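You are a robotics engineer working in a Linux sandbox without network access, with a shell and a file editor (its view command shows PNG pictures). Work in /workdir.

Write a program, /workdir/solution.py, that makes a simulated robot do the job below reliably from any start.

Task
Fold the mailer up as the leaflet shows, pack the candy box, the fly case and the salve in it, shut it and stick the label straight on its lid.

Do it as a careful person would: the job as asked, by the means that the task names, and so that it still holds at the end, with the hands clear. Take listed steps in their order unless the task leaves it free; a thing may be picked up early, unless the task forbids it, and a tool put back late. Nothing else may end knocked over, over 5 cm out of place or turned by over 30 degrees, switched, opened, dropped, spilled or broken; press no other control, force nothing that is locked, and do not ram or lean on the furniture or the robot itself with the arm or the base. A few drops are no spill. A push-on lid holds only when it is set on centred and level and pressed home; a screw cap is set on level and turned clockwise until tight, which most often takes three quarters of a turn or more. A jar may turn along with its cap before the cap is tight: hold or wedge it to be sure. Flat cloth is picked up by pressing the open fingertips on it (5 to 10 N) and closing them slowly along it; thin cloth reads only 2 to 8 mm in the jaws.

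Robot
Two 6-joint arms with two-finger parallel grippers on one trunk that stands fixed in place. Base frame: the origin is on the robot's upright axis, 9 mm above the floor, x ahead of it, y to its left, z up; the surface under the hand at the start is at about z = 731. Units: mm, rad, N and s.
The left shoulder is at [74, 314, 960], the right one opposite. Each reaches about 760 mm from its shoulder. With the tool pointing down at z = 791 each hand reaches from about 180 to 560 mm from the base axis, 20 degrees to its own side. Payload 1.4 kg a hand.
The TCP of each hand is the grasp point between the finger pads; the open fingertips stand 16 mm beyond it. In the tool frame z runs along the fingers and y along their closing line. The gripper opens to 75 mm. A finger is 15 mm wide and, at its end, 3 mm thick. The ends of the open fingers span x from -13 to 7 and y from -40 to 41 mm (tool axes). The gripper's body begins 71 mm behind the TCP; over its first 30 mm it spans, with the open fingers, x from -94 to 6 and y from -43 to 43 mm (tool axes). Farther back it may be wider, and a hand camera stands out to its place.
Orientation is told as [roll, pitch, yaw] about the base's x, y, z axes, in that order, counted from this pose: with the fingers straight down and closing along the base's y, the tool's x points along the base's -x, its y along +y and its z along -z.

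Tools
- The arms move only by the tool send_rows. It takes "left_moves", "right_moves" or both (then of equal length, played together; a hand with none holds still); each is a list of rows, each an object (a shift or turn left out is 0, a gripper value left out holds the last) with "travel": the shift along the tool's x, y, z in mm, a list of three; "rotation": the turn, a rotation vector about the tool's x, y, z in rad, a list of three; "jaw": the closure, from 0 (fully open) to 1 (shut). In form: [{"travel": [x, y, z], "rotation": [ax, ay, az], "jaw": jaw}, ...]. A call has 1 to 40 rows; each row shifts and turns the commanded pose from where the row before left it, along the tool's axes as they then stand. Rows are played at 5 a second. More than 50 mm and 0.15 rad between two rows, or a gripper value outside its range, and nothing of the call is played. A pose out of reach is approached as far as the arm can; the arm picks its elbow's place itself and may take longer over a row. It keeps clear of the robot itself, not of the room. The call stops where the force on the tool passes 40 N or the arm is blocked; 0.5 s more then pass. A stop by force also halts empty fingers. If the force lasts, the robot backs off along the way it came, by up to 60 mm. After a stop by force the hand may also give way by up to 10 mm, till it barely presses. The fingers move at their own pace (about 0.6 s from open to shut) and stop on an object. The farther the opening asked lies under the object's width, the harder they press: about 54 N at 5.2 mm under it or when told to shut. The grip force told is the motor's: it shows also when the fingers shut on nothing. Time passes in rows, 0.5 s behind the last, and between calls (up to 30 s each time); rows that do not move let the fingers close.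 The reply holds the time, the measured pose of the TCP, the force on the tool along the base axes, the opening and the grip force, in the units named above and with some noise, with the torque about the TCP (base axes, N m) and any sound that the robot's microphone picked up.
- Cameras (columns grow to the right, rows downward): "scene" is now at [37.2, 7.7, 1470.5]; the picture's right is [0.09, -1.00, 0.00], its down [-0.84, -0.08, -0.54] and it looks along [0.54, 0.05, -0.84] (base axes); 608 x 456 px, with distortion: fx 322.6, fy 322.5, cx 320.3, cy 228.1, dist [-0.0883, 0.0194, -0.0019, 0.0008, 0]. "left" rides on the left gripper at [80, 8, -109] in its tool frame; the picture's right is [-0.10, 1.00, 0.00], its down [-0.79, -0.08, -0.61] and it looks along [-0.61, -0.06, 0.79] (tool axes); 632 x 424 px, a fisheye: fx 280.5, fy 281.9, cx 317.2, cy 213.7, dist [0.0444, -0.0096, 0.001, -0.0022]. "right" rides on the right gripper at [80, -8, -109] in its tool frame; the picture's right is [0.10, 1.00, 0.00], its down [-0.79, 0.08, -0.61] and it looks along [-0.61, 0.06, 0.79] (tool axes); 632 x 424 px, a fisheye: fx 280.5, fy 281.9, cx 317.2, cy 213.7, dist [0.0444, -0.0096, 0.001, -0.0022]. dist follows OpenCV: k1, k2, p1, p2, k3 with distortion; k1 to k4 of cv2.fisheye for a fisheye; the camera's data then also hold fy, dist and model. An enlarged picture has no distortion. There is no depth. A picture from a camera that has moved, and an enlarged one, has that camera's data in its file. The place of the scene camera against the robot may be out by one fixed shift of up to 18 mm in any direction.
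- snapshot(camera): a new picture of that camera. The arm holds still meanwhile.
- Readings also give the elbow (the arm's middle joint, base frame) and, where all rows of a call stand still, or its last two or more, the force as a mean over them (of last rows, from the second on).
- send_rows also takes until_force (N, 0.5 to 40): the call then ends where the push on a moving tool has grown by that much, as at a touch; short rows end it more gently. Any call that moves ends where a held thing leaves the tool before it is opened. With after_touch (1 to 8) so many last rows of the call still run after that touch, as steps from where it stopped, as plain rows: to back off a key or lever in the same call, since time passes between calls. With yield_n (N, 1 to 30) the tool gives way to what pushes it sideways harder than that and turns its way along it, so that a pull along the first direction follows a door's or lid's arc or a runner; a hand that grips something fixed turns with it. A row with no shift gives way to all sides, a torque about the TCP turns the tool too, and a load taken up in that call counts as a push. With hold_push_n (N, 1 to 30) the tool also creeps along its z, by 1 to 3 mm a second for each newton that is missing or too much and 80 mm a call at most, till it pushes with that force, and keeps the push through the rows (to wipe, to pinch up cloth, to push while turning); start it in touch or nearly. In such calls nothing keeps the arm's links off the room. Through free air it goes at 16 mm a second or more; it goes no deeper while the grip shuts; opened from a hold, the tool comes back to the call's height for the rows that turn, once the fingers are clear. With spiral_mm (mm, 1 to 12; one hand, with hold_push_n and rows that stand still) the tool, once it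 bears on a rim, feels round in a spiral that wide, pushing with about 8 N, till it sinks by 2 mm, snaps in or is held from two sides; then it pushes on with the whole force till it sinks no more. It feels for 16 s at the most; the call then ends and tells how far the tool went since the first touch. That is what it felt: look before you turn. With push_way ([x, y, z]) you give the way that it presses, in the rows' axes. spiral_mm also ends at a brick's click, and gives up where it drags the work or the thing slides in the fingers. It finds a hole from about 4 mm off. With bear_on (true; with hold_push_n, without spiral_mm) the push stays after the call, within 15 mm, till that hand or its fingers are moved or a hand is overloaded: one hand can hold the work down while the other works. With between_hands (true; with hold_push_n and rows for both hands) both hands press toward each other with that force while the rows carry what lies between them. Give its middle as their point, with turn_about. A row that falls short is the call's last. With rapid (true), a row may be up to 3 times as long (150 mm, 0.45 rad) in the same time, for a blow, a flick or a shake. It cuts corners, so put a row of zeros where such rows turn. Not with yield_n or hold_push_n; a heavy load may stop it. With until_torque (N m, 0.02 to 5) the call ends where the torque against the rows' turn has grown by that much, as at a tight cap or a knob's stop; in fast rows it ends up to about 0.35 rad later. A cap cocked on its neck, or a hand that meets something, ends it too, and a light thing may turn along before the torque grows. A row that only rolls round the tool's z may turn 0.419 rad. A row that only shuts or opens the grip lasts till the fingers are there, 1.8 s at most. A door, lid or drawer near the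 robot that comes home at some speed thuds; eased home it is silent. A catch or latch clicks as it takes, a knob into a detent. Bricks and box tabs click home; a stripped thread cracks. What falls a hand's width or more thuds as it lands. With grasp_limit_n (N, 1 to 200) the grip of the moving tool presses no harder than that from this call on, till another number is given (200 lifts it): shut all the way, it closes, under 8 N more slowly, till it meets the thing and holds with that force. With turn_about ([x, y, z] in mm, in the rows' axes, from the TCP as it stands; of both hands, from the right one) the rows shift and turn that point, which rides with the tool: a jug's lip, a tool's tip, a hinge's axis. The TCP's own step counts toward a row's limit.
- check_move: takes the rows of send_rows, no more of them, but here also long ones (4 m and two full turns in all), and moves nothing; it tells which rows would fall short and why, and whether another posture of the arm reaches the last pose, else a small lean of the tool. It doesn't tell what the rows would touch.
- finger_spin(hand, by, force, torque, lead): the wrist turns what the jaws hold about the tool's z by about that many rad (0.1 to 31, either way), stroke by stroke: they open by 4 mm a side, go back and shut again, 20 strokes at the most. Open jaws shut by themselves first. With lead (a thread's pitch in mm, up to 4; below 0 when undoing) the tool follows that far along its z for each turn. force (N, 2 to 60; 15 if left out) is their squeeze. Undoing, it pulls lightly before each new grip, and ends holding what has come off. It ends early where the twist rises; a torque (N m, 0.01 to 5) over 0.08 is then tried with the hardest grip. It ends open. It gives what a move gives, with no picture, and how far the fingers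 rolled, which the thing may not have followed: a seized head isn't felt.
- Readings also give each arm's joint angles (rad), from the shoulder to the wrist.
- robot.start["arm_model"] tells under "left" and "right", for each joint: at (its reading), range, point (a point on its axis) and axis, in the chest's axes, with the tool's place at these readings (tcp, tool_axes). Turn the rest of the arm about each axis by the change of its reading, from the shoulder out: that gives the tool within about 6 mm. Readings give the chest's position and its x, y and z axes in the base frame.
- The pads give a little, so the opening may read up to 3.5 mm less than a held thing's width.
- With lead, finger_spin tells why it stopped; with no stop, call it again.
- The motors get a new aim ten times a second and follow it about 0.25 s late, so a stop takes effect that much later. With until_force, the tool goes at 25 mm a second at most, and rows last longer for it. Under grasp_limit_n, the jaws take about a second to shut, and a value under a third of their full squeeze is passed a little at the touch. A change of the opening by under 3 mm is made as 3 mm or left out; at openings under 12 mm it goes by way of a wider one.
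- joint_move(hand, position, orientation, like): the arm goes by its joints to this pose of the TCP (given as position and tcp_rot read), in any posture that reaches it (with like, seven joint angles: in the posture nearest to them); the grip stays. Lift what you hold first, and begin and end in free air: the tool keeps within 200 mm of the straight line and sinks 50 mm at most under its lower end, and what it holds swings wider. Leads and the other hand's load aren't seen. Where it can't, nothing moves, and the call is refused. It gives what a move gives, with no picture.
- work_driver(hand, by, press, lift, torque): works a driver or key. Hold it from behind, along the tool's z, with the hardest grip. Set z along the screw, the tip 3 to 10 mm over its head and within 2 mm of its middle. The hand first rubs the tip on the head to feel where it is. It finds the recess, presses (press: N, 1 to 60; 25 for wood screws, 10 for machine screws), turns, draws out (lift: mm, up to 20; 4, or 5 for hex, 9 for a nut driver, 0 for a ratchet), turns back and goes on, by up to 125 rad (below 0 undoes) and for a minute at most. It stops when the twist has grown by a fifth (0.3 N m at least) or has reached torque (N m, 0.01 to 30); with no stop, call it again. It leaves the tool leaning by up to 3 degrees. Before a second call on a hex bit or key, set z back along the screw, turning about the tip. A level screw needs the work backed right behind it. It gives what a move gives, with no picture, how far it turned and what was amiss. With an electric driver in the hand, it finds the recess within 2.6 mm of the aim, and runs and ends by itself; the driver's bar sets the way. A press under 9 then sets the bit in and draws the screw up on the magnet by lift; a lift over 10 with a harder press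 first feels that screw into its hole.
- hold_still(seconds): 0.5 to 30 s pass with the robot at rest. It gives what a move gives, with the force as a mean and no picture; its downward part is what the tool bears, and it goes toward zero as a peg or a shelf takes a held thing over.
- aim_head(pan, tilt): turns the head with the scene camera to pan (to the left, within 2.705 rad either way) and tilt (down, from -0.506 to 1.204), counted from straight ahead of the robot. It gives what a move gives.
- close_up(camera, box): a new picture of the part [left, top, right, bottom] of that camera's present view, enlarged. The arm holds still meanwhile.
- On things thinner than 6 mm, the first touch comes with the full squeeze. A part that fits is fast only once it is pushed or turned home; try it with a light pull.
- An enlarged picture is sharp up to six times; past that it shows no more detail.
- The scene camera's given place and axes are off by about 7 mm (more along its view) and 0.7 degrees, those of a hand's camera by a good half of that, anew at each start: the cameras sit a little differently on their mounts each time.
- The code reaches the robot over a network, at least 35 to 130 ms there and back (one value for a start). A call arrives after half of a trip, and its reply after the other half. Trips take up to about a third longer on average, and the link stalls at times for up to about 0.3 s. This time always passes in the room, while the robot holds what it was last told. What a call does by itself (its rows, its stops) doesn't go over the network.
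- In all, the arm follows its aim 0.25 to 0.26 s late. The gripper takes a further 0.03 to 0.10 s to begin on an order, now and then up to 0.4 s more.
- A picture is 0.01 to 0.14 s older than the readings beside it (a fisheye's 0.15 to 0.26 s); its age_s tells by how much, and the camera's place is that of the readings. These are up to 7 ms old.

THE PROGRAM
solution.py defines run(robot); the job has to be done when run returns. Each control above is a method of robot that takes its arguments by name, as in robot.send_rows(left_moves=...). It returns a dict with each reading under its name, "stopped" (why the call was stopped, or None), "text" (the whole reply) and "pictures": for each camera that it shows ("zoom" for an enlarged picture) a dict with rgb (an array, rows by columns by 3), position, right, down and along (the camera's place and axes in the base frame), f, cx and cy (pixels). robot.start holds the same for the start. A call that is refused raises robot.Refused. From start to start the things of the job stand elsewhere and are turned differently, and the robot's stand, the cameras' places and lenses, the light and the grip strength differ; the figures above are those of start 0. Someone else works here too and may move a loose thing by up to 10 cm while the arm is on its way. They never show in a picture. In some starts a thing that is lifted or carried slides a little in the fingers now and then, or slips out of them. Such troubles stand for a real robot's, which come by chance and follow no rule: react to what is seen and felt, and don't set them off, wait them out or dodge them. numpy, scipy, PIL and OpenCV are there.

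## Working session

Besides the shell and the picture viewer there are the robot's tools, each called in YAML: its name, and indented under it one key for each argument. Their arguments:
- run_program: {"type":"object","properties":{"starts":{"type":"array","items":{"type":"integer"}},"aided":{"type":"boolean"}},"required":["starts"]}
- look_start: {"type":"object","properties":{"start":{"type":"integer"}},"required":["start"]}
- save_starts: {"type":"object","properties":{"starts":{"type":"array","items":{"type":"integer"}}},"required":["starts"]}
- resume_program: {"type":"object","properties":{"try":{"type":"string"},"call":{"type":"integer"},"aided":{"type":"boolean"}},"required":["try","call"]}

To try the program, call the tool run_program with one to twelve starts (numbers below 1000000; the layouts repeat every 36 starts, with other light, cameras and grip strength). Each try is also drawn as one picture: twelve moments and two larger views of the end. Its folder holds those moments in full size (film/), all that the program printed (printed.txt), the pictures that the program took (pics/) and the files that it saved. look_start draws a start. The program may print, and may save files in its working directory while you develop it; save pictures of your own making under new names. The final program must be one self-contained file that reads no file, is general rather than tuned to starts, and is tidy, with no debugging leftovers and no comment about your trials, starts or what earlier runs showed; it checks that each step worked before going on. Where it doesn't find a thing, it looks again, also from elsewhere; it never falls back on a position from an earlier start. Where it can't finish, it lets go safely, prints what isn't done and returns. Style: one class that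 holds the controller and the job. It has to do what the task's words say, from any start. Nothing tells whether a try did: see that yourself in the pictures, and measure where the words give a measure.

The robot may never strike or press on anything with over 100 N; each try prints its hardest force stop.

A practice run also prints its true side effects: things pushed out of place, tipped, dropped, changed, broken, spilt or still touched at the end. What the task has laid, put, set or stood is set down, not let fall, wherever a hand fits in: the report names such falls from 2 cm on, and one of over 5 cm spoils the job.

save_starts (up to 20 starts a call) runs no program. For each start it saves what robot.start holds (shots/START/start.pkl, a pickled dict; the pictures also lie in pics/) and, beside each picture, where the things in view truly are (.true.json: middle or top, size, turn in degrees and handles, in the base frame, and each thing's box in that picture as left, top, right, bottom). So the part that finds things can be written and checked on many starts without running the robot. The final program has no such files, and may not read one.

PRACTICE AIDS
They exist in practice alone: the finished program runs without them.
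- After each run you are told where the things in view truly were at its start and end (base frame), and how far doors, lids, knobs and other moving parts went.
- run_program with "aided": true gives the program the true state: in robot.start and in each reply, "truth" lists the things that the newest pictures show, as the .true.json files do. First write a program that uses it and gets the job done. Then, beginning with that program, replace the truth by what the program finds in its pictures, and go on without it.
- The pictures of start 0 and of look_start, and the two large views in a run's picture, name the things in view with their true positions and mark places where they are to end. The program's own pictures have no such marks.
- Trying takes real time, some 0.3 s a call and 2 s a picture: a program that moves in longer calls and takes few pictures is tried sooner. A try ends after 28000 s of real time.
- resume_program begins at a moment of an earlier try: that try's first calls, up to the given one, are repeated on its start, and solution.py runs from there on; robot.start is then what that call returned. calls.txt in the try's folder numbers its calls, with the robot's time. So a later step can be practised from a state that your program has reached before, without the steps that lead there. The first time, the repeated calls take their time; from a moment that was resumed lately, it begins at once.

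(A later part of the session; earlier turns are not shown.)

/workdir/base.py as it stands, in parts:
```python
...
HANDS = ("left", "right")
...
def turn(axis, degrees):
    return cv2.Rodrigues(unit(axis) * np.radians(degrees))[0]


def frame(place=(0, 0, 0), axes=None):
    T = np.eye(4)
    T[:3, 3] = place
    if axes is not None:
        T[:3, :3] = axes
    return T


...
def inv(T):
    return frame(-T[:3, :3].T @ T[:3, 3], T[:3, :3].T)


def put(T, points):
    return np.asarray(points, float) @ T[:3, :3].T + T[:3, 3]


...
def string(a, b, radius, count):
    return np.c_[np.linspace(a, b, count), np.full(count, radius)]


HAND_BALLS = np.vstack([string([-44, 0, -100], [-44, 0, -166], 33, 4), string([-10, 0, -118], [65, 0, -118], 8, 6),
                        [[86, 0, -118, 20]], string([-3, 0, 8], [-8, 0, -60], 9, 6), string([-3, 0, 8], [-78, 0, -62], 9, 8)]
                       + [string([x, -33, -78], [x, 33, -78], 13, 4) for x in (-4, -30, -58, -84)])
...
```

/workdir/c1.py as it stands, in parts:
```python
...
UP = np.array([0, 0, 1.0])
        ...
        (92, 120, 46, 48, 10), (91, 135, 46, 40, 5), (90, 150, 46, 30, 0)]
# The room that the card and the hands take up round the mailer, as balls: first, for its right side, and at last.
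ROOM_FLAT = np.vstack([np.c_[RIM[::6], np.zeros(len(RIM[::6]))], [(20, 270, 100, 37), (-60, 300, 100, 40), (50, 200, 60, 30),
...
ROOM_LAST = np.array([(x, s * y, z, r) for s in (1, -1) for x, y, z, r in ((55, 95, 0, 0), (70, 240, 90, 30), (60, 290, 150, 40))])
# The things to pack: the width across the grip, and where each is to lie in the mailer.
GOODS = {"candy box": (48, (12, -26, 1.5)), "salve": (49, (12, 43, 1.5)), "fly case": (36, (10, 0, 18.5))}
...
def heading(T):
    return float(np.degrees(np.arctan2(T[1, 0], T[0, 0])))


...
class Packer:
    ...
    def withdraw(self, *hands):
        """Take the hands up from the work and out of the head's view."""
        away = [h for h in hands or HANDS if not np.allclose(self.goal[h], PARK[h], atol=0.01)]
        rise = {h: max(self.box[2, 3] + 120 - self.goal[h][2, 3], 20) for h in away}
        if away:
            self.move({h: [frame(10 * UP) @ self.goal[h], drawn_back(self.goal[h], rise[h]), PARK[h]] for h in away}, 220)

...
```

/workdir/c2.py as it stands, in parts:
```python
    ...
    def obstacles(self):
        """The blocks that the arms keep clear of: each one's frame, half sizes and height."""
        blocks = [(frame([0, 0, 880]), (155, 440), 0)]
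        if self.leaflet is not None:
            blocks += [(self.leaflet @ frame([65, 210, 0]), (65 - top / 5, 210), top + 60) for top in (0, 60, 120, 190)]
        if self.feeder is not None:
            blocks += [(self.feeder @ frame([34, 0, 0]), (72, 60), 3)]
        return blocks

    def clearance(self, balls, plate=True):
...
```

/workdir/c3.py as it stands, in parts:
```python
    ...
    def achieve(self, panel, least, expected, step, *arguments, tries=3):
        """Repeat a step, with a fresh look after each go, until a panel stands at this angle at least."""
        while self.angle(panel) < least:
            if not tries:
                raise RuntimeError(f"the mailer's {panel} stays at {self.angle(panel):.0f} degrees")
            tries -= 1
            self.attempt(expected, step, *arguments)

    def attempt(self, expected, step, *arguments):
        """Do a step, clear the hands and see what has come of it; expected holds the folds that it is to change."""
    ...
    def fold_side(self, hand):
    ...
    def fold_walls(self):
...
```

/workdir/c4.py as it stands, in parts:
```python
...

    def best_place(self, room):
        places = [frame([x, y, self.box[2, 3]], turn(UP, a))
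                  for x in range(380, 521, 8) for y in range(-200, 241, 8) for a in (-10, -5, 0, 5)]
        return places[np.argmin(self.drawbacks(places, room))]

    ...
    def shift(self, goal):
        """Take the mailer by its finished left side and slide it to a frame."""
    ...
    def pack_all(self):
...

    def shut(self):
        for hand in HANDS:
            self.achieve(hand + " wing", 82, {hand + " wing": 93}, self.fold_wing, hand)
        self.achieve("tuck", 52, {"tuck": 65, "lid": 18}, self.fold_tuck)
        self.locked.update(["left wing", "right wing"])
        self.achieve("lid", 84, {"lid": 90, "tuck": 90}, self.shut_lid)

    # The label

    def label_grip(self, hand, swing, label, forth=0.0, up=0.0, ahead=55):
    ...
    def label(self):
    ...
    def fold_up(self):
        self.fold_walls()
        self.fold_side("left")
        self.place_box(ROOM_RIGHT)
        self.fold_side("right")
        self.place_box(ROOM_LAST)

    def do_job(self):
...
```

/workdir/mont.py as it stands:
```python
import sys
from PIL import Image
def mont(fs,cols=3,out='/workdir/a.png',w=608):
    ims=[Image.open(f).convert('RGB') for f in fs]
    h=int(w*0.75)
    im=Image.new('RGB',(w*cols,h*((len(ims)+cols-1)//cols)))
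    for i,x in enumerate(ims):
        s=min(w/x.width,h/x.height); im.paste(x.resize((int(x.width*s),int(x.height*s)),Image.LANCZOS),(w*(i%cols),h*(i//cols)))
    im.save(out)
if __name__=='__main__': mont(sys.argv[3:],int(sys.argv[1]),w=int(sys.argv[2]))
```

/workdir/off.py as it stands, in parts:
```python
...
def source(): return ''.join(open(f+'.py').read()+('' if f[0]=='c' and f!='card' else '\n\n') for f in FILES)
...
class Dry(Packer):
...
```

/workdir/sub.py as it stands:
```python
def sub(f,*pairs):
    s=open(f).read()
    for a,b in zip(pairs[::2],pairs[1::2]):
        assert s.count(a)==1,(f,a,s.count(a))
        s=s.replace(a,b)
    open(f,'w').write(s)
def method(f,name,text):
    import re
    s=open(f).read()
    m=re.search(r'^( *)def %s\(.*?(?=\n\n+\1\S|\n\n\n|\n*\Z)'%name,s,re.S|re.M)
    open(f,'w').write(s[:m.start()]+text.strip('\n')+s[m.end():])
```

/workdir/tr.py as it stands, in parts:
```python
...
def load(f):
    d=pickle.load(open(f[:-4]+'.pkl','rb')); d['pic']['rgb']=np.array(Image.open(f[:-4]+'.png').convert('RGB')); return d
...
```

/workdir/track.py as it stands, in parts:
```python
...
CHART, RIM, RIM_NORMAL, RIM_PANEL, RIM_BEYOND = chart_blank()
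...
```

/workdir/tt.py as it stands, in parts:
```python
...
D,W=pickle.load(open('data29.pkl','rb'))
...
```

```bash
cd /workdir && cat dev.py off.py all.py mk.py sub.py last.sh
```

```text
import pickle, time, base64, traceback, zlib, sys
from PIL import Image
np.set_printoptions(precision=1,suppress=True,linewidth=200)
SHORT={'mailer front wall':'F','mailer back wall':'B','mailer lid':'lid','mailer tuck flap':'tuck'}
for _a,_b in (('left','L'),('right','R')):
    SHORT.update({f'mailer {_a} front ear':_b+'fe',f'mailer {_a} back ear':_b+'be',f'mailer {_a} outer wall':_b+'o',f'mailer {_a} wall top':_b+'t',f'mailer {_a} inner wall':_b+'i',f'mailer {_a} lid wing':_b+'w'})
LONG={'F':'front','B':'back','lid':'lid','tuck':'tuck',**{a+k:b+' '+v for a,b in (('L','left'),('R','right')) for k,v in dict(fe='front ear',be='back ear',w='wing',o='outer',t='top',i='inner').items()}}
class Quit(Exception): pass
class Count:
    def __init__(s,robot,n): s.r=robot; s.n=n; s.start=s.last=robot.start; s.Refused=robot.Refused
    def __getattr__(s,k):
        def f(**kw):
            s.n+=1
            try: s.last=getattr(s.r,k)(**kw)
            except s.Refused as e: print('  REFUSED',s.n,k,str(e)[:200]); raise
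            if s.last.get('stopped'): print('  STOP',s.n,[f.name+':%d'%f.lineno for f in traceback.extract_stack()[-6:-2]],s.last['stopped'][:120])
            for l in s.last.get('text','').split('\n') if k in('send_rows','hold_still','joint_move') else ():
                if not l.startswith(('left_','right_','left joints','right joints','clock','chest','head','stopped','truth')): print('  !',s.n,l[:200])
            return s.last
        return f
class Dev(Packer):
    def note(s,*a): print('  #',*a)
    def save(s,name):
        d={k:v for k,v in s.__dict__.items() if k not in('robot','pic')}
        d['state']={k:v for k,v in s.state.items() if k!='pictures'}
        d['scene']={k:v for k,v in s.scene.items() if k not in('green',)}; d['scene']['rgb']=np.zeros((456,608,0),np.uint8); d['n']=s.robot.n
        pickle.dump(d,open('%03d_%s.state'%(s.robot.n,name),'wb'))
    def look(s,*a):
        s.pic=Packer.look(s,*a); s.truth={t['name']:t for t in s.robot.last.get('truth',[])}; return s.pic
    def keep(s,tag,**more):
        p={k:v for k,v in s.pic.items() if k not in('green','rgb')}; name='v_%03d_%s'%(s.robot.n,tag)
        Image.fromarray(s.pic['rgb']).save(name+'.png'); pickle.dump(dict(pic=p,truth=s.truth,**more),open(name+'.pkl','wb'))
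    def tell(s,est=True):
        old=s.__dict__.setdefault('told',{}); out=[]; m=s.truth.get('mailer')
        for k,v in SHORT.items():
            e=s.folds[LONG[v]]; t=s.truth[k]['now'] if k in s.truth else None
            if t is None:
                if est and abs(e-old.get(v+'e',0))>6: out.append('%s~%.0f'%(v,e)); old[v+'e']=e
            elif abs(t-old.get(v,0))>1.5 or (est and abs(e-t)>9): out.append('%s=%.0f'%(v,t)+est*('~%.0f'%e)); old[v]=t; old[v+'e']=e
        if m:
            T=frame([*m['centre'][:2],0],turn(UP,m['yaw']+90))
            if not hasattr(s,'W'): s.W=s.box@inv(T)
            D=inv(s.W@T)@s.box; out.append('| err %.0f,%.0f,%.1f'%(*D[:2,3],heading(D))+(' tilt%.0f'%m['tilt'])*(m['tilt']>1))
        return ' '.join(out)+est*(' at %.0f,%.0f,%.0f'%(*s.box[:2,3],heading(s.box)))
    def survey(s,expected):
        before=dict(box=s.box,folds=dict(s.folds),expected=expected,locked=set(s.locked)); tag=s.__dict__.pop('tag','look')
        try: Packer.survey(s,expected)
        finally:
            s.keep(tag,before=before,box=s.box,folds=s.folds); print('[%d %s] %.0fs'%(s.robot.n,tag,s.robot.last.get('clock',s.state['clock'])),s.tell())
        s.save(tag)
        if tag in STOP_AT: raise Quit(tag)
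    def attempt(s,expected,step,*a):
        s.tag=step.__name__+''.join('_'+str(x)[0] for x in a if not isinstance(x,np.ndarray)); Packer.attempt(s,expected,step,*a)
    def see(s,tag,r=130,at=(20,0,50)):
        s.look(put(s.box,at),r); s.keep(tag); print('  <%d %s>'%(s.robot.n,tag),s.tell(False))
    def cam(s,h,tag):
        Image.fromarray(s.robot.snapshot(camera=h)['pictures'][h]['rgb']).save('v_%03d_%s.png'%(s.robot.n,tag))
    def rep(s,h,tag='',off=(0,0,16)):
        m=np.array([1,SIDE[h],1]); f=lambda v:','.join('%.0f'%x for x in v*m); t=put(inv(s.work)@s.tool(h),off)
        return ' '.join([tag+h[0].upper(),f(t),'e',f(t-put(inv(s.work)@s.goal[h],off)),'F',f(np.array(s.state[h+'_wrist_force'])),'w%.1f'%s.state[h+'_gripper_width']])
    def play(s,plan,*a,**k):
        Packer.play(s,plan,*a,**k)
        f=sys._getframe()
        while f.f_code.co_name in('play','move','go','come','sweep','bend','press','hold'): f=f.f_back
        t={t['name']:t for t in s.state.get('truth',[])}; old=s.__dict__.setdefault('told2',{}); new={v:t[k]['now'] for k,v in SHORT.items() if k in t}
        if 'mailer' in t: new.update(zip(('x','y','z','yaw','tilt'),(*t['mailer']['centre'],t['mailer']['yaw']+90,t['mailer']['tilt'])))
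        new={k:v for k,v in new.items() if abs(v-old.get(k,0))>1.4}; old.update(new)
        open('trace.txt','a').write('%d %s:%d %s | %s\n'%(s.robot.n,f.f_code.co_name,f.f_lineno-f.f_code.co_firstlineno,'  '.join(s.rep(h) for h in plan),' '.join('%s=%.0f'%kv for kv in new.items())))
STOP_AT=()
def run(robot):
    if STATE:
        j=Dev(Count(robot,0)) if 'arm_model' in robot.start else Dev.__new__(Dev)
        j.__dict__.update(min((pickle.loads(zlib.decompress(base64.b64decode(x))) for x in STATE),key=lambda d:abs(d['state']['clock']-robot.start['clock'])+np.abs(np.subtract(d['state']['left_position'],robot.start['left_position'])).sum())); j.robot=Count(robot,j.n)
    else: j=Dev(Count(robot,0))
    try: exp(j)
    except Exception as e: print('EXC',repr(e),[(f.name,f.lineno) for f in traceback.extract_tb(e.__traceback__)][1:])
    print(' '*3000)
def exp(j): j.do_job()
import os,pickle,glob,sys,itertools,time
FILES='base card vis track things c1 c2 c3 c4'.split()
def source(): return ''.join(open(f+'.py').read()+('' if f[0]=='c' and f!='card' else '\n\n') for f in FILES)
exec(compile(source(),'SRC','exec'))
np.set_printoptions(precision=1,suppress=True,linewidth=200)
from scipy.spatial import cKDTree
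LONG={'F':'front','B':'back','lid':'lid','tuck':'tuck',**{a+k:b+' '+v for a,b in (('L','left'),('R','right')) for k,v in dict(fe='front ear',be='back ear',w='wing',o='outer',t='top',i='inner').items()}}
SH={v:k for k,v in LONG.items()}
LAY=pickle.load(open('lay.pkl','rb'))
START=pickle.load(open('shots/0/start.pkl','rb'))
class Rb:
    start=START; Refused=KeyError
    def __getattr__(s,k): return lambda **kw: START
class Dry(Packer):
    "records per step: worst reach miss, arm-arm gap, obstacle gap, balls in box frame"
    def __init__(s,x=440,y=0,a=0,lay=None,z=741):
        Packer.__init__(s,Rb()); s.log={}; s.lay=lay; s.begin('init'); s.move(PARK); s.adrift=False
        if lay is not None:
            l=LAY[lay]; t=l['T']['label']; s.leaflet=l['leaf']; s.table=l['E']; s.feeder=frame(t['centre'],turn(UP,t['yaw']+90)); z=l['box'][2,3]
        s.box=s.work=frame([x,y,z],turn(UP,a)); s.log={}
    def begin(s,n): s.cur=s.log.setdefault(n,dict(miss=0,gap=99,obs=99,balls=[],rows=0))
    def note(s,*a):
        if a[0]=='label by': s.lab='%s%d:%.0f'%(a[1][0],*a[2:])
    def find(s,n):
        t=LAY[s.lay]['T'][n]; return s.__dict__.setdefault('moved',{}).get(n,frame(t['centre'],turn(UP,t['yaw']+90*(n=='label'))))
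    def drag(s,n,thing,taken):
        Packer.drag(s,n,thing,taken); s.moved[n]=frame(put(s.goal['left'],END)-68*UP,thing[:3,:3])
    def look(s,*a): return None
    def hand_view(s,h): return 1
    def patch_near(s,pic,n,p,*a): return s.find(n) if pic else frame(p)
    def pack(s,n,t): s.w=GOODS[n][0]; Packer.pack(s,n,t)
    def opening(s,h): return s.__dict__.get('w',1)
    def place_box(s,room): Packer.place_box(s,room); s.where(room)
    def where(s,room): print('(%.0f,%.0f,%.0f|%.0f)'%(*s.box[:2,3],heading(s.box),s.drawbacks([s.box],room)[0]),end='')
    def aim(s,h): return (s.q[h],s.goal[h],s.push[h])
    def play(s,plan,jaw,rest=0,**k):
        c=s.cur; n=len(next(iter(plan.values()))); c['rows']+=n+3+rest
        B={h:arm_balls(s.arm[h],s.q[h]) for h in HANDS}
        f=sys._getframe()
        while f.f_code.co_name in('play','move','go','come','sweep','bend','press','hold'): f=f.f_back
        for i in range(n-1,-1,-2):
            for h in plan:
                q,g,p=plan[h][i]; B[h]=b=arm_balls(s.arm[h],q); D=inv(g)@true_tool(s.arm[h],q,p)
                m=np.hypot(np.linalg.norm(D[:3,3]),57*np.linalg.norm(rotvec(D))); o=s.clearance(b)
                if m>c['miss']: c['miss']=m; c['miss@']=(h[0],f.f_lineno)
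                if o<c['obs']: c['obs']=o; c['obs@']=(h[0],f.f_lineno)
                c['balls'].append(np.c_[put(inv(s.box),b[:,:3]),b[:,3]])
            g=ball_gap(*B.values())
            if g<c['gap']: c['gap']=g; c['gap@']=f.f_lineno
    def bend(s,hand,place,angles,tilt,*a,**k): s.sweep(hand,place,angles,tilt); s.cur['rows']+=3*len(angles)
    def settle(s,*a): pass
    def tool(s,h): return s.goal[h]
    def attempt(s,e,step,*a):
        s.begin(step.__name__+''.join(str(x)[0] for x in a if not isinstance(x,np.ndarray))); Packer.attempt(s,e,step,*a); s.clicks=1
    def survey(s,e): s.folds.update(e)
    def wait(s,t): s.cur['rows']+=5*t
    def report(s,miss=3,gap=5,obs=5): return ' '.join(n+':'+','.join('%s%.0f'%(k[0],c[k]) for k,bad in (('miss',c['miss']>miss),('gap',c['gap']<gap),('obs',c['obs']<obs)) if bad) for n,c in s.log.items() if c['miss']>miss or c['gap']<gap or c['obs']<obs)
exec(open('off.py').read())
for s in map(int,sys.argv[1:]):
    j=Dry(lay=s); j.box=LAY[s]['box']; print(s,end=' ')
    try:
        j.place_blank(); j.where(ROOM_FLAT); j.fold_up(); j.pack_all(); j.shut(); j.label()
    except RuntimeError as e: print(e,end=' ')
    print('',*[n for n in j.log if 'drag' in n],j.__dict__.get('lab'),j.report(5,5,5),'%.0fs'%sum(c['rows']/5 for c in j.log.values()))
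import sys,base64,glob,pickle,os,zlib
# mk.py [exp.py] [run call] | mk.py final
FILES='base card vis track things c1 c2 c3 c4'.split()
src=''.join(open(f+'.py').read()+('' if f[0]=='c' and f!='card' else '\n\n') for f in FILES)
st=[]
if sys.argv[1:]==['final']: open('solution.py','w').write(src); sys.exit()
for r,c in zip(sys.argv[2::2],sys.argv[3::2]):
    f=glob.glob('runs/%s/%03d_*.state'%(r,int(c)))[0]
    st+=[base64.b64encode(zlib.compress(open(f,'rb').read())).decode()]; print('resume',f)
open('solution.py','w').write(src+open('dev.py').read()+(open(sys.argv[1]).read() if len(sys.argv)>1 else '')+f'\nSTATE={st!r}\n')
compile(open('solution.py').read(),'s','exec')
def sub(f,*pairs):
    s=open(f).read()
    for a,b in zip(pairs[::2],pairs[1::2]):
        assert s.count(a)==1,(f,a,s.count(a))
        s=s.replace(a,b)
    open(f,'w').write(s)
def method(f,name,text):
    import re
    s=open(f).read()
    m=re.search(r'^( *)def %s\(.*?(?=\n\n+\1\S|\n\n\n|\n*\Z)'%name,s,re.S|re.M)
    open(f,'w').write(s[:m.start()]+text.strip('\n')+s[m.end():])
#!/bin/bash
# last.sh [run]: print the output of the newest run's starts
n=${1:-$(ls runs | tail -1 | cut -c1-3)}
for d in runs/${n}_*; do echo "== $d"; grep -v '^ *$' $d/printed.txt | cut -c1-220; done
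```

```bash
cd /workdir && cat > t.py <<'EOF'
from sub import *
import re
s=open('c1.py').read()
a=s.index('# The room that the card'); b=s.index('# The things to pack')
s=s[:a]+'''# What each part of the work asks of the mailer's place: the room that card and hands take up round it (as balls),
# the least x and y for the arms' reach, and the best heading.
FOR_BLANK = (np.vstack([np.c_[RIM[::6], np.zeros(len(RIM[::6]))],
                        [(67, 269, 82, 20), (57, 301, 146, 20), (144, 228, 248, 13), (85, 170, 60, 30), (-50, -195, 108, 20),
                         (-125, -190, 75, 25), (204, -186, 110, 33), (97, -216, 114, 13), (-255, 160, 110, 20)]]), (445, -20), 0)
FOR_RIGHT = (np.vstack([string((-115, -255, 82), (59, -269, 82), 22, 3), string((-90, -190, 10), (60, -190, 10), 25, 3),
                        [(0, -110, 0, 25), (55, 95, 0, 0), (65, 130, 120, 0), (16, 150, 111, 20), (101, -64, 103, 13),
                         (136, -123, 237, 36), (-205, 100, 100, 20), (-205, -100, 100, 20)]]), (425, 40), 8)
FOR_LEFT = (np.array([(102, 217, 194, 13), (65, 303, 149, 20), (63, 275, 128, 20), (80, 130, 110, 10), (-60, -115, 95, 15),
                      (55, 95, 0, 0), (55, -95, 0, 0), (-55, -95, 0, 0), (55, -130, 90, 0), (-205, -100, 100, 20)]), (425, -20), 0)
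'''+s[b:]
open('c1.py','w').write(s)
method('c4.py','drawbacks','''
    def drawbacks(self, places, needs):
        """How badly each of these frames of the mailer suits work with these needs."""
        room, least, angle = needs
        balls = np.array([np.c_[put(T, room[:, :3]), room[:, 3]] for T in places])
        centres = np.array([T[:3, 3] for T in places])
        stretch = np.max([np.linalg.norm((centres - self.arm[h]["point"][0])[:, :2], axis=1) for h in HANDS], 0)
        lacks = [25 - self.clearance(balls), 105 - put(inv(self.table), centres)[:, 0], *0.3 * (least - centres[:, :2]).T,
                 0.2 * (stretch - 500), [abs(heading(T) - angle) for T in places]]
        return np.linalg.norm(np.maximum(lacks, 0), axis=0)
''')
method('c4.py','best_place','''
    def best_place(self, needs):
        places = [frame([x, y, self.box[2, 3]], turn(UP, needs[2] + a))
                  for x in range(380, 521, 8) for y in range(-200, 241, 8) for a in (-12, -6, 0, 6)]
        return places[np.argmin(self.drawbacks(places, needs))]
''')
method('c4.py','place_box','''
    def place_box(self, needs):
        goal = self.best_place(needs)
        for _ in range(2):
            if np.subtract(*self.drawbacks([self.box, goal], needs)) > 10:
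                self.attempt({}, self.shift, goal)
''')
method('c4.py','shut','''
    def shut(self):
        for hand, needs in zip(HANDS, (FOR_LEFT, FOR_RIGHT)):
            self.place_box(needs)
            self.achieve(hand + " wing", 82, {hand + " wing": 93}, self.fold_wing, hand)
        self.achieve("tuck", 52, {"tuck": 65, "lid": 18}, self.fold_tuck)
        self.locked.update(["left wing", "right wing"])
        self.achieve("lid", 84, {"lid": 90, "tuck": 90}, self.shut_lid)
''')
s=open('c4.py').read().replace('ROOM_FLAT','FOR_BLANK').replace('ROOM_RIGHT','FOR_RIGHT').replace('        self.place_box(ROOM_LAST)\n','')
open('c4.py','w').write(s)
sub('c2.py','blocks = [(frame([0, 0, 880]), (155, 440), 0)]','blocks = [(frame([0, 0, 870]), (158, 425), 0)]')
sub('all.py','ROOM_FLAT','FOR_BLANK')
EOF
python3 t.py; export OMP_NUM_THREADS=1; time (python3 all.py $(seq 0 17) > o1.txt & python3 all.py $(seq 18 35) > o2.txt; wait); cat o1.txt o2.txt
```

```text
0 (460,40,-0|5)(444,104,8|11)(428,-16,0|0)(444,104,8|11) dragf r0:-1 stick_label:o-1 1056s
1 (516,-24,-12|35)(420,72,8|4)(420,72,8|10)(420,72,8|4) dragf l75:-14 slide:o-15 raise_innerl:m7,o-44 crease_wall-:m43,o-33 crease_wall1:m15,o0 bend_front:m8 bend_back:o-34 fold_earl1:o-46 fold_earl-:o-47 nudge_wallsl:m13,o-16 pull_sidel:o-36 roll_sidel:o-36 crease_topl:o-37 fold_wingl:o-2 stick_label:o-1 1039s
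2 (452,40,0|8)(428,112,8|11)(428,-16,0|0)(428,112,8|11) dragf l60:-26 slide:o1 nudge_wallsl:o-3 stick_label:o-14 1053s
3 (420,-16,-6|27)(420,120,8|11)(412,-16,0|4)(420,120,8|11) r0:-3 slide:o2 lift_back:o-31 fold_earl1:o-11 stick_label:o-1 1041s
4 (414,31,-12|26)(420,136,8|14)(428,0,0|0)(420,136,8|14) dragc r0:-3 lift_back:o-5 stick_label:o-1 1039s
5 (460,24,-0|3)(420,104,8|8)(428,-16,0|0)(420,104,8|8) drags r-15:-3 stick_label:g-5,o-1 1106s
6 (460,-24,-0|5)(468,32,8|6)(468,32,8|10)(468,32,8|6) drags dragf dragc r0:-1 stick_label:o-1 1056s
7 (436,64,-0|26)(436,64,-0|9)(436,64,-0|5)(436,64,-0|9) r0:-1 lift_back:o-31 bend_back:o-3 fold_tuck:m6 stick_label:o-1 1004s
8 (516,48,-12|25)(412,136,2|14)(420,-24,0|2)(412,136,2|14) dragc r-15:-3 slide:o-13 raise_innerl:m24,o-19 crease_wall-:m41,o3 crease_wall1:m11 bend_back:o-4 fold_earl1:o-29 fold_earl-:o-33 nudge_wallsl:m15,o3 pull_sidel:o-6 roll_sidel:o-6 crease_topl:o-41 shut_lid:m10 stick_label:g-12,o-1 1060s
9 (460,-8,0|2)(428,40,8|0)(428,40,8|8)(428,40,8|0) r0:-1 stick_label:o-1 1017s
10 (428,-24,0|30)(420,96,8|8)(420,96,8|11)(420,96,8|8) dragc dragf r0:-3 raise_innerl:o3 fold_earl1:o-1 nudge_wallsl:o-9 fold_wingl:o-6 stick_label:o-1 1048s
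11 (476,-40,-0|12)(460,40,8|5)(460,40,8|10)(460,40,8|5) dragc r-30:-5 stick_label:g-33,o-1 1032s
12 (428,-48,-12|17)(428,40,8|0)(428,40,8|8)(428,40,8|0) dragc l60:-44 slide:o-14 stick_label:o-33 1075s
13 (468,104,6|17)(428,40,8|0)(428,40,8|8)(428,40,8|0) dragc r0:-1 crease_wall1:o3 lift_back:m19 bend_back:m14 stick_label:o-1 1033s
14 (452,-16,0|6)(420,88,8|6)(428,-16,0|0)(420,88,8|6) dragc dragf r0:-2 nudge_wallsl:o-1 stick_label:o-1 1059s
15 (460,16,-0|4)(436,40,2|7)(436,40,2|4)(436,40,2|7) dragf r0:-1 fold_tuck:m5 stick_label:o-1 1026s
16 (436,-32,-6|11)(428,40,8|0)(428,40,8|8)(428,40,8|0) dragc dragf r0:-1 stick_label:o-1 1042s
17 (444,-24,-6|6)(428,40,8|0)(428,40,8|8)(428,40,8|0) dragc drags r0:-1 slide:o5 stick_label:o-1 1038s
18 (436,-48,-6|12)(428,40,8|0)(428,40,8|8)(428,40,8|0) l45:-46 slide:m18 stick_label:o-37 1068s
19 (436,-0,-6|9)(428,40,8|0)(428,40,8|8)(428,40,8|0) drags r0:-1 stick_label:o-1 1029s
20 (508,72,-12|21)(420,144,8|15)(452,-24,-6|7)(420,144,8|15) dragc r-15:-3 slide:o-5 raise_innerl:o-34 crease_wall-:m30,o-16 crease_wall1:m7,o-2 bend_back:o-29 fold_earl1:o-38 fold_earl-:o-49 nudge_wallsl:m13,o-22 pull_sidel:o-27 roll_sidel:o-31 crease_topl:o-60 fold_wingl:o-23 stick_label:g-5,o-1 1114s
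21 (428,24,-12|23)(444,40,8|3)(444,40,8|8)(444,40,8|3) drags r0:-1 lift_back:o-2 stick_label:o-1 1030s
22 (428,-48,-6|26)(420,72,8|4)(420,72,8|9)(420,72,8|4) dragc dragf l60:-37 slide:o-14 raise_innerl:o1 fold_earl1:o1 nudge_wallsl:o-9 stick_label:o-26 1080s
23 (460,0,0|0)(436,48,8|2)(436,48,8|8)(436,48,8|2) dragc r-30:-5 stick_label:g-31,o-1 1027s
24 (436,-40,-6|13)(428,40,8|0)(428,40,8|8)(428,40,8|0) dragf r-15:-3 slide:o0 stick_label:g-5,o-1 1074s
25 (460,0,-0|0)(420,64,8|3)(420,64,8|8)(420,64,8|3) drags dragc r0:-3 stick_label:o-1 1036s
26 (516,160,-12|33)(420,224,14|29)(420,80,6|8)(420,224,14|29) r0:-1 slide:o-1 raise_innerl:o-38 crease_wall-:m36,o-2 crease_wall1:m8,o-3 lift_back:m19 bend_back:m13,o-31 fold_earl1:m9,o-40 fold_earl-:o-42 nudge_wallsl:m19,o-14 pull_sidel:o-30 roll_sidel:o-29 crease_topl:o-53 press_topl:o3 raise_innerr:m6 crease_topr:m6 shut_lid:m14 stick_label:o-1 1067s
27 (396,-24,-12|30)(428,40,8|0)(428,40,8|8)(428,40,8|0) dragc drags dragf r0:-1 stick_label:o-1 1054s
28 (452,56,-0|31)(420,160,8|17)(428,8,0|0)(420,160,8|17) r0:-3 slide:o-16 raise_innerl:o-14 fold_earl1:o-1 nudge_wallsl:o-9 shut_lid:m7 stick_label:o-1 1090s
29 (452,40,-0|7)(420,48,2|6)(420,48,2|3)(420,48,2|6) dragf r0:-2 fold_tuck:m6 stick_label:o-1 1024s
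30 (436,-32,-0|23)(420,80,8|5)(420,80,8|9)(420,80,8|5) dragc dragf r0:-1 lift_back:o1 stick_label:o-1 1035s
31 (396,-40,-12|34)(428,40,8|1)(428,40,8|8)(428,40,8|1) dragc drags r0:-1 slide:o-7 stick_label:o-1 1036s
32 (444,64,-12|16)(420,144,8|15)(428,8,0|0)(420,144,8|15) drags dragc r0:-1 stick_label:o-1 1064s
33 (444,-8,6|34)(404,88,2|12)(420,-24,6|6)(404,88,2|12) dragc dragf r-15:-5 raise_innerl:o3 crease_wall1:o-5 lift_back:o-23 fold_earl1:o-2 nudge_wallsl:o-9 fold_tuck:m7 stick_label:g-5,o-1 1056s
34 (444,120,0|20)(428,40,2|6)(428,40,2|2)(428,40,2|6) drags dragc r0:-1 lift_back:o-2 fold_tuck:m5 stick_label:o-1 1043s
35 (452,24,-0|6)(420,104,8|8)(428,-16,0|0)(420,104,8|8) dragc r0:-1 stick_label:o-1 1053s
real	3m0.359s
user	5m53.475s
sys	0m1.733s
```

```bash
cd /workdir; python3 - <<'EOF'
import pickle,numpy as np
np.set_printoptions(precision=0,suppress=True,linewidth=200)
L=pickle.load(open('lay.pkl','rb'))
for k in range(36):
    l=L[k]; h=lambda T:np.degrees(np.arctan2(T[1,0],T[0,0]))
    print(k,'leaf',l['leaf'][:2,3],'%.0f'%h(l['leaf']),'feeder',np.array(l['T']['label']['centre'][:2]),'%.0f'%(l['T']['label']['yaw']+90),'E',l['E'][:2,3],'%.0f'%h(l['E']),'box',l['box'][:2,3],'%.0f'%h(l['box']))
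EOF
rm -f a.png; python3 mont.py 2 700 shots/1/pics/*scene.png shots/8/pics/*scene.png shots/20/pics/*scene.png shots/26/pics/*scene.png
```

```text
0 leaf [703. 171.] -9 feeder [ 427. -286.] 22 E [328.  55.] -9 box [456.  27.] 2
1 leaf [508. 188.] 5 feeder [ 383. -327.] 23 E [192. -15.] 2 box [334. -14.] 8
2 leaf [550. 300.] -1 feeder [ 338. -286.] 24 E [181.  39.] -1 box [307.  38.] -3
3 leaf [507. 265.] 8 feeder [ 517. -245.] 7 E [210.  59.] -1 box [372.  61.] -8
4 leaf [588. 135.] -6 feeder [ 468. -217.] -32 E [224.  47.] -6 box [414.  31.] -12
5 leaf [620. 227.] -6 feeder [ 475. -306.] 31 E [252.  26.] -6 box [421.   7.] 172
6 leaf [705.  44.] -7 feeder [ 567. -363.] -42 E [340. -99.] -10 box [ 468. -123.] -8
7 leaf [575. 353.] 12 feeder [ 607. -137.] 25 E [271. 107.] 12 box [339. 132.] -4
8 leaf [499. 302.] 9 feeder [ 431. -227.] -31 E [194.  77.] 6 box [342. 111.] -23
9 leaf [659. 134.] -8 feeder [ 478. -323.] -30 E [290. -12.] -8 box [466. -45.] 4
10 leaf [504. 214.] 3 feeder [ 474. -291.] 22 E [187. -14.] 0 box [273.  -8.] -9
11 leaf [640. 105.] 9 feeder [ 627. -377.] 41 E [ 383. -137.] 9 box [ 480. -120.] 7
12 leaf [603.  67.] -12 feeder [ 237. -380.] 0 E [207. -77.] -15 box [ 359. -144.] 122
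13 leaf [588. 280.] 3 feeder [ 622. -206.] 37 E [266.  76.] 3 box [385.  66.] 29
14 leaf [566. 243.] 8 feeder [ 549. -284.] -11 E [253. -12.] 8 box [369.  -6.] 23
15 leaf [661. 149.] 1 feeder [ 585. -271.] -3 E [335.   5.] 1 box [463.  20.] -18
16 leaf [659.  25.] 1 feeder [ 438. -424.] 0 E [ 302. -104.] -8 box [ 433. -141.] 21
17 leaf [665.  75.] -4 feeder [ 469. -368.] -35 E [307. -87.] -4 box [ 477. -100.] -3
18 leaf [597.  90.] -10 feeder [ 260. -344.] 0 E [229. -10.] -10 box [539. -32.] -133
19 leaf [657.  58.] -11 feeder [ 467. -404.] -36 E [273. -94.] -11 box [ 394. -104.] -31
20 leaf [462. 304.] 7 feeder [ 371. -239.] 13 E [175.  80.] 1 box [445. 122.] -99
21 leaf [607. 129.] 1 feeder [ 658. -233.] -26 E [343. -48.] 4 box [489. -39.] 6
22 leaf [531. 181.] -1 feeder [ 275. -318.] 11 E [184.  63.] -1 box [411.  75.] -156
23 leaf [637. 229.] 14 feeder [ 599. -354.] 51 E [352. -46.] 14 box [459. -22.] 18
24 leaf [642.  58.] -9 feeder [ 425. -437.] 12 E [ 268. -132.] -9 box [ 486. -141.] -148
25 leaf [629. 179.] 5 feeder [ 534. -305.] 3 E [311.  53.] 5 box [448.  85.] -27
26 leaf [483. 386.] 11 feeder [ 434. -160.] 27 E [203. 154.] 2 box [377. 163.] -3
27 leaf [603.   1.] -16 feeder [ 490. -433.] 12 E [ 225. -120.] -13 box [ 401. -152.] -26
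28 leaf [526. 293.] -1 feeder [ 399. -206.] -30 E [214.  65.] -1 box [503.  26.] 117
29 leaf [587. 242.] -7 feeder [ 574. -238.] -28 E [297. -20.] 5 box [408. -18.] 17
30 leaf [585. 101.] -1 feeder [ 524. -293.] 29 E [234. -71.] -1 box [360. -78.] 6
31 leaf [592.  23.] -9 feeder [ 405. -332.] -37 E [ 219. -132.] -9 box [ 351. -152.] -10
32 leaf [623. 175.] -9 feeder [ 483. -214.] -22 E [272. 132.] -9 box [426. 133.] -51
33 leaf [500. 227.] 15 feeder [ 551. -189.] -22 E [202. -21.] 12 box [339.   0.] 24
34 leaf [638. 249.] 1 feeder [ 593. -174.] 14 E [302.  45.] 1 box [419.  33.] 23
35 leaf [589. 263.] 3 feeder [ 484. -276.] 16 E [248.  55.] 3 box [383.  83.] -31
```

View /workdir/a.png

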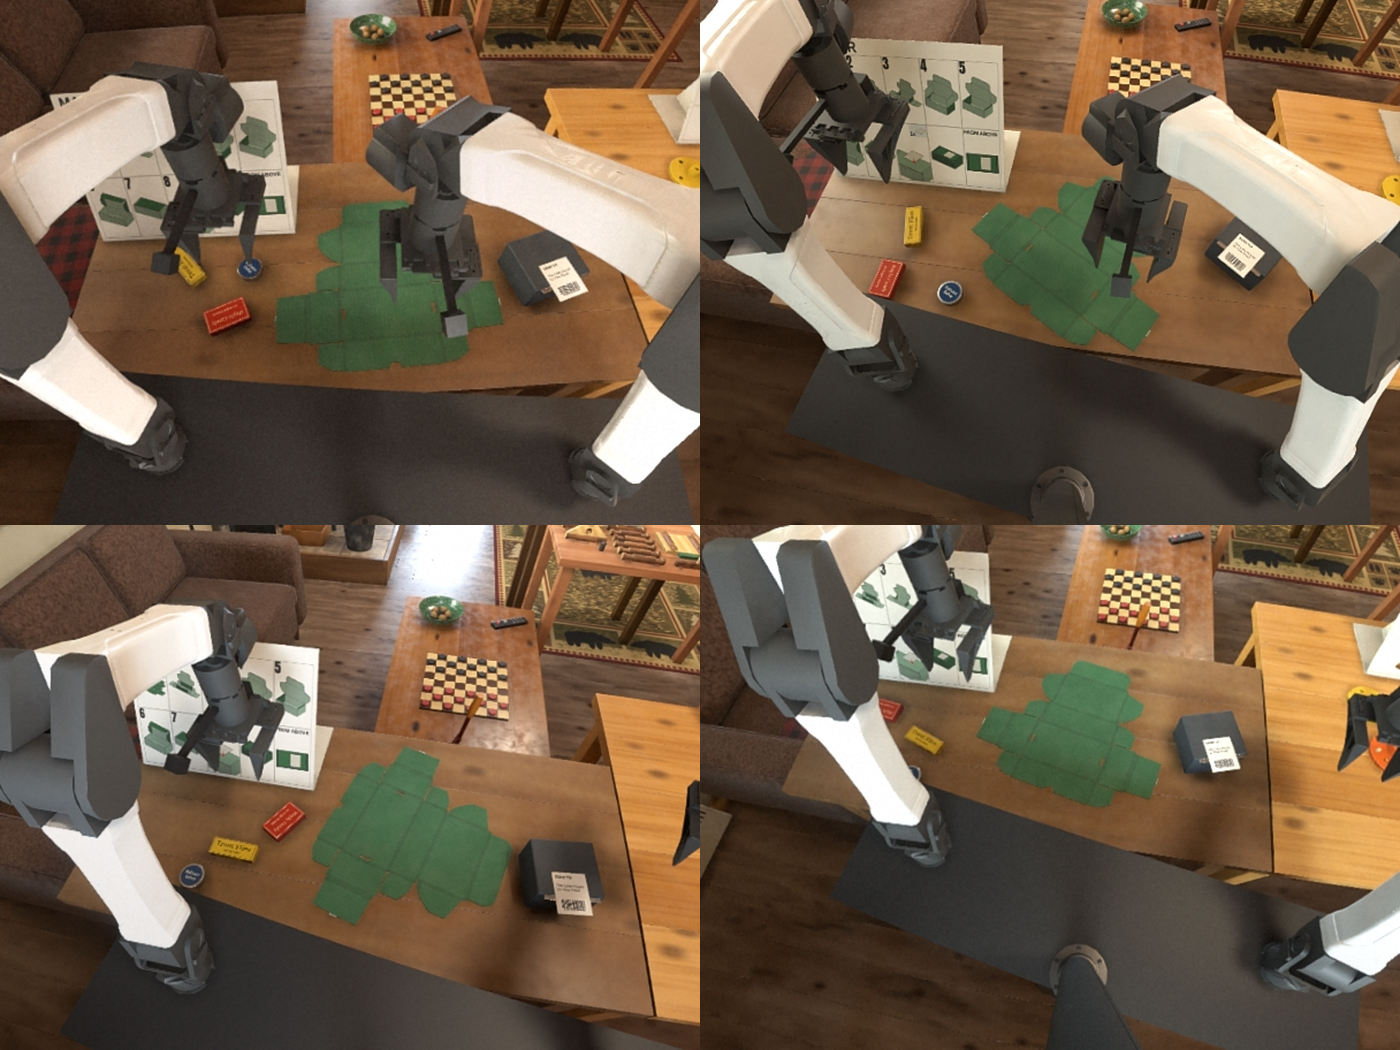

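```bash
cd /workdir && cat > t.py <<'EOF'
exec(open('off.py').read())
SRC=source().split('\n')
for x,y,a in ((400,0,0),(400,60,0),(420,-40,0),(420,60,0),(420,120,0)):
    j=Dry(x,y,a); j.fold_walls(); j.fold_side('left')
    print(x,y,a)
    for n,c in j.log.items():
        if c['obs']<8:
            B=np.vstack(c['balls']); W=np.c_[put(j.box,B[:,:3]),B[:,3]]; g=j.clearance(W[:,None]); i=g.argmin()
            print('  ',n,'%.0f'%c['obs'],c['obs@'][0],SRC[c['obs@'][1]-1].strip()[:70],B[i],i%len(c['balls'][0]))
        if c['miss']>5: print('  ',n,'miss %.0f'%c['miss'],c['miss@'][0],SRC[c['miss@'][1]-1].strip()[:70])
print(len(HAND_BALLS))
EOF
OMP_NUM_THREADS=1 python3 t.py
```

```text
400 0 0
   crease_wall- 6 l self.sweep("left", place, steps(0, most, 8), tilt, 4, 60, 15) [-216.4  166.3   74.6   20. ] 10
400 60 0
   crease_wall- 6 l self.sweep("left", place, steps(0, most, 8), tilt, 4, 60, 15) [-216.3  166.1   74.5   20. ] 10
420 -40 0
420 60 0
420 120 0
41
```

```bash
cd /workdir && cat > t.py <<'EOF'
exec(open('off.py').read())
SRC=source().split('\n')
def why(j):
    for n,c in j.log.items():
        if c['obs']<8:
            B=np.vstack(c['balls']); W=np.c_[put(j.box,B[:,:3]),B[:,3]]; g=j.clearance(W[:,None]); i=g.argmin()
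            print('  ',n,'%.0f'%c['obs'],c['obs@'][0],SRC[c['obs@'][1]-1].strip()[:70],B[i],i%len(c['balls'][0]))
        if c['miss']>5: print('  ',n,'miss %.0f'%c['miss'],c['miss@'][0],SRC[c['miss@'][1]-1].strip()[:70])
for x,y,a,l in ((420,-16,-6,3),(436,64,0,7),(400,0,0,1),(390,40,0,20),(400,110,0,26),(400,60,0,8)):
    j=Dry(x,y,a,l); j.fold_walls(); j.fold_side('left')
    print(x,y,a,l,j.box[2,3]); why(j)
EOF
OMP_NUM_THREADS=1 python3 t.py
```

```text
420 -16 -6 3 732.0
   crease_wall1 7 r self.press("right", 72 * end, 0, pin) [  48.7 -150.7   52.8   20. ] 10
   lift_back -31 r self.come(hand, [(min(place[0], 60), 170, place[2] + 70), place + (0,  [ 181.3 -181.2   59.    13. ] 25
   fold_earl1 -11 l self.come(hand, way_in, tilt(0)) [ 62.5 284.7 114.1  20. ] 10
436 64 0 7 744.0
   lift_back -31 r self.come(hand, [(min(place[0], 60), 170, place[2] + 70), place + (0,  [ 181.3 -181.2   59.    13. ] 25
   bend_back -3 r self.come(hand, [(min(place[0], 60), 170, place[2] + 70), place + (0,  [ 208.1 -114.5   82.1    9. ] 12
400 0 0 1 750.0
   raise_innerl 5 l self.go(hand, (-25, edge + 3.5, -0.5), tip=FLAT_END, speed=20, push=(0 [ 89.3 204.4 181.8  36. ] 49
   crease_wall- 6 l self.sweep("left", place, steps(0, most, 8), tilt, 4, 60, 15) [-216.4  166.2   74.6   20. ] 10
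   crease_wall1 6 l self.sweep("left", place, steps(0, most, 8), tilt, 4, 60, 15) [111.4 200.7 170.2  13. ] 40
   nudge_wallsl -15 l self.come(hand, [(min(place[0], 60), 170, place[2] + 70), place + (0,  [146.3 207.2 229.6  13. ] 40
390 40 0 20 733.0
   crease_wall- -4 l self.sweep("left", place, steps(0, most, 8), tilt, 4, 60, 15) [-216.4  166.3   74.6   20. ] 10
   crease_wall1 -2 l self.move({h: [frame(10 * UP) @ self.goal[h], drawn_back(self.goal[h], [-215.6  181.   144.3   20. ] 10
   fold_earl1 -4 l self.come(hand, way_in, tilt(0)) [ 67.5 268.7  82.1  20. ] 10
   nudge_wallsl -8 l self.go(hand, self.behind_lid(down_to) + (0, 110, 30), self.lid_tilt(d [119.8 265.3 253.6  13. ] 36
400 110 0 26 733.0
   crease_wall- 6 l self.sweep("left", place, steps(0, most, 8), tilt, 4, 60, 15) [-216.3  165.9   74.5   20. ] 10
   crease_wall1 7 l self.move({h: [frame(10 * UP) @ self.goal[h], drawn_back(self.goal[h], [-216.4  175.6  144.3   20. ] 10
   lift_back 5 r self.come(hand, [(min(place[0], 60), 170, place[2] + 70), place + (0,  [ 101.5 -156.    80.4    8. ] 9
   fold_earl1 8 l self.come(hand, way_in, tilt(0)) [ 67.5 268.7  82.1  20. ] 10
   nudge_wallsl 5 l self.go(hand, self.behind_lid(down_to) + (0, 110, 30), self.lid_tilt(d [119.8 265.3 253.6  13. ] 36
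400 60 0 8 750.0
   raise_innerl 8 l self.go(hand, [(-25, edge + 5, 25), (-25, edge + 4.5, 6)], tip=FLAT_EN [ 90.9 217.3 188.5  36. ] 49
   crease_wall- 6 l self.sweep("left", place, steps(0, most, 8), tilt, 4, 60, 15) [-216.3  166.1   74.5   20. ] 10
   nudge_wallsl -3 l self.go(hand, self.behind_lid(down_to) + (0, 110, 30), self.lid_tilt(d [143.9 272.1 260.4  13. ] 40
```

```bash
cd /workdir && cat > t.py <<'EOF'
exec(open('off.py').read())
j=Dry(430,30,0,9); j.fold_walls(); j.fold_side('left'); j.shift(j.box); j.withdraw(); j.fold_side('right'); j.pack_all()
for h in HANDS: j.attempt({},j.fold_wing,h)
j.attempt({"tuck": 65, "lid": 18},j.fold_tuck); j.attempt({},j.shut_lid); j.label()
for n,c in j.log.items():
    B=np.vstack(c['balls']); lo=B[B[:,2]-B[:,3]<140]; b=lo[(lo[:,0]-lo[:,3]).argmin()]
    lo=B[B[:,2]-B[:,3]<85]; r=lo[(lo[:,1]-lo[:,3]).argmin()]; r2=lo[(lo[:,1]-lo[:,0]-1.4*lo[:,3]).argmin()]; r3=lo[(lo[:,1]+lo[:,0]-1.4*lo[:,3]).argmin()]
    lo=B[B[:,2]-B[:,3]<255]; X=lo[:,0]-lo[:,2]/5
    f=lambda b:','.join('%.0f'%v for v in b)
    print('%-14s'%n,'back',f(b),'| R',f(r),f(r2),f(r3),'| L',*[f(lo[lo[:,1]+lo[:,3]>y][(X+lo[:,3])[lo[:,1]+lo[:,3]>y].argmax()]) for y in (150,220,290) if (lo[:,1]+lo[:,3]>y).any()])
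EOF
OMP_NUM_THREADS=1 python3 t.py
```

```text
raise_innerl   back -151,156,158,20 | R -56,-150,100,20 -56,-150,100,20 -61,-146,48,20 | L 90,211,182,36 90,211,182,36 5,296,249,13
crease_wall-   back -216,166,74,20 | R -100,-159,95,20 -87,-157,95,20 -105,-157,45,20 | L 121,149,196,36 74,209,158,13 -23,279,261,13
crease_wall1   back -219,182,144,20 | R 46,-160,94,20 46,-160,94,20 37,-157,94,20 | L 138,151,260,36 -40,209,201,13 -109,291,251,9
bend_front     back -159,-87,168,33 | R -133,-195,105,20 87,8,93,9 -153,-195,90,20 | L 44,140,233,13 -37,211,264,9 -134,301,255,9
lift_back      back -144,41,123,20 | R 249,-211,89,13 249,-211,89,13 -142,44,79,20 | L -34,180,262,13 -94,235,255,9 -145,302,257,9
bend_back      back -142,193,125,20 | R 35,-127,97,13 222,-126,93,9 9,-126,95,13 | L 30,206,239,36 30,206,239,36 -31,294,253,13
fold_earl1     back -154,-63,148,20 | R 6,-102,89,13 12,-98,96,13 -140,-57,104,20 | L 80,146,50,9 67,269,82,20 62,285,114,20
fold_earl-     back -154,-63,148,20 | R 6,-102,89,13 12,-98,96,13 -138,-58,59,20 | L 60,180,286,36 29,186,280,38 -7,279,163,20
nudge_wallsl   back -154,-63,148,20 | R 9,-100,92,13 12,-98,96,13 -134,-56,61,20 | L 146,207,230,13 146,207,230,13 -73,281,225,20
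pull_sidel     back -154,-63,148,20 | R 9,-99,93,13 12,-98,96,13 -134,-56,61,20 | L 45,208,243,36 45,208,243,36 -25,298,262,13
roll_sidel     back -154,-63,148,20 | R 9,-99,93,13 12,-98,96,13 -134,-56,61,20 | L 30,139,175,13 30,244,187,13 -39,301,264,13
crease_topl    back -154,-63,148,20 | R 9,-99,93,13 12,-98,96,13 -134,-56,61,20 | L -3,168,101,9 -1,220,177,13 -46,270,106,20
seat_tabl      back -154,-63,148,20 | R 11,-98,95,13 12,-98,96,13 -132,-54,62,20 | L 30,144,163,13 -17,220,266,13 -133,307,254,9
press_topl     back -155,90,150,20 | R -15,54,94,9 -15,54,94,9 -16,54,92,9 | L -4,143,253,13 -46,206,246,20 -135,299,254,9
raise_innerr   back -154,63,148,20 | R 59,-253,93,13 59,-253,93,13 -143,-223,102,20 | L -22,172,240,13 -49,230,267,13 -144,308,256,9
fold_earr1     back -154,63,148,20 | R 67,-269,82,20 67,-269,82,20 25,-266,88,20 | L -12,151,229,13 -45,223,263,13 -126,294,261,9
fold_earr-     back -154,63,148,20 | R -91,-268,72,20 -26,-233,88,20 -129,-268,72,20 | L -23,173,242,13 -46,226,265,13 -145,308,256,9
pull_sider     back -154,63,148,20 | R 27,-185,94,9 27,-185,94,9 -16,-185,92,9 | L -22,172,240,13 -49,230,267,13 -144,308,256,9
roll_sider     back -154,63,148,20 | R -1,-182,86,9 -1,-182,86,9 -139,-89,96,20 | L -22,172,240,13 -49,230,267,13 -144,308,256,9
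crease_topr    back -154,63,148,20 | R -12,-150,92,9 -12,-150,92,9 -18,-149,93,9 | L -22,172,240,13 -49,230,267,13 -144,308,256,9
seat_tabr      back -154,63,148,20 | R -6,-108,90,9 13,-104,94,9 -143,-92,100,20 | L -22,172,240,13 -49,230,267,13 -144,308,256,9
press_topr     back -65,-86,134,13 | R -6,-87,64,9 -3,-86,80,9 -15,-85,89,9 | L
packc          back -61,-17,152,13 | R -9,-83,88,9 -9,-83,88,9 -47,-42,97,13 | L 144,424,200,36 144,424,200,36 144,424,200,36
packs          back -104,321,120,20 | R -9,-14,88,9 -9,-14,88,9 -47,27,98,13 | L 73,264,201,36 73,264,201,36 73,264,201,36
packf          back -55,-69,142,13 | R -8,-49,92,9 -8,-49,92,9 -9,-49,92,9 | L 187,245,203,36 187,245,203,36 148,278,105,13
fold_wingl     back -198,-150,140,20 | R -37,-108,94,9 -37,-108,94,9 -188,-92,95,20 | L 129,221,276,36 129,221,276,36 100,255,287,38
fold_wingr     back -198,150,140,20 | R -176,90,63,20 -22,90,50,9 -188,92,95,20 | L -16,170,237,9 -55,218,267,13 -136,308,257,9
fold_tuck      back -167,-259,153,45 | R -131,-150,87,13 -13,-149,95,13 -131,-150,87,13 | L
shut_lid       back -127,55,149,13 | R 72,-269,85,20 72,-269,85,20 72,-269,85,20 | L 34,133,155,20 -18,246,223,13 -59,297,196,20
stick_label    back -219,-25,184,45 | R 26,-337,89,9 26,-337,89,9 -13,-313,92,9 | L 57,169,281,36 -2,219,116,20 -118,286,192,20
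smooth_label   back -70,168,158,20 | R -1,-22,81,9 27,-21,81,9 -31,-20,83,9 | L 15,132,95,20 -12,210,169,20 -130,281,234,20
```

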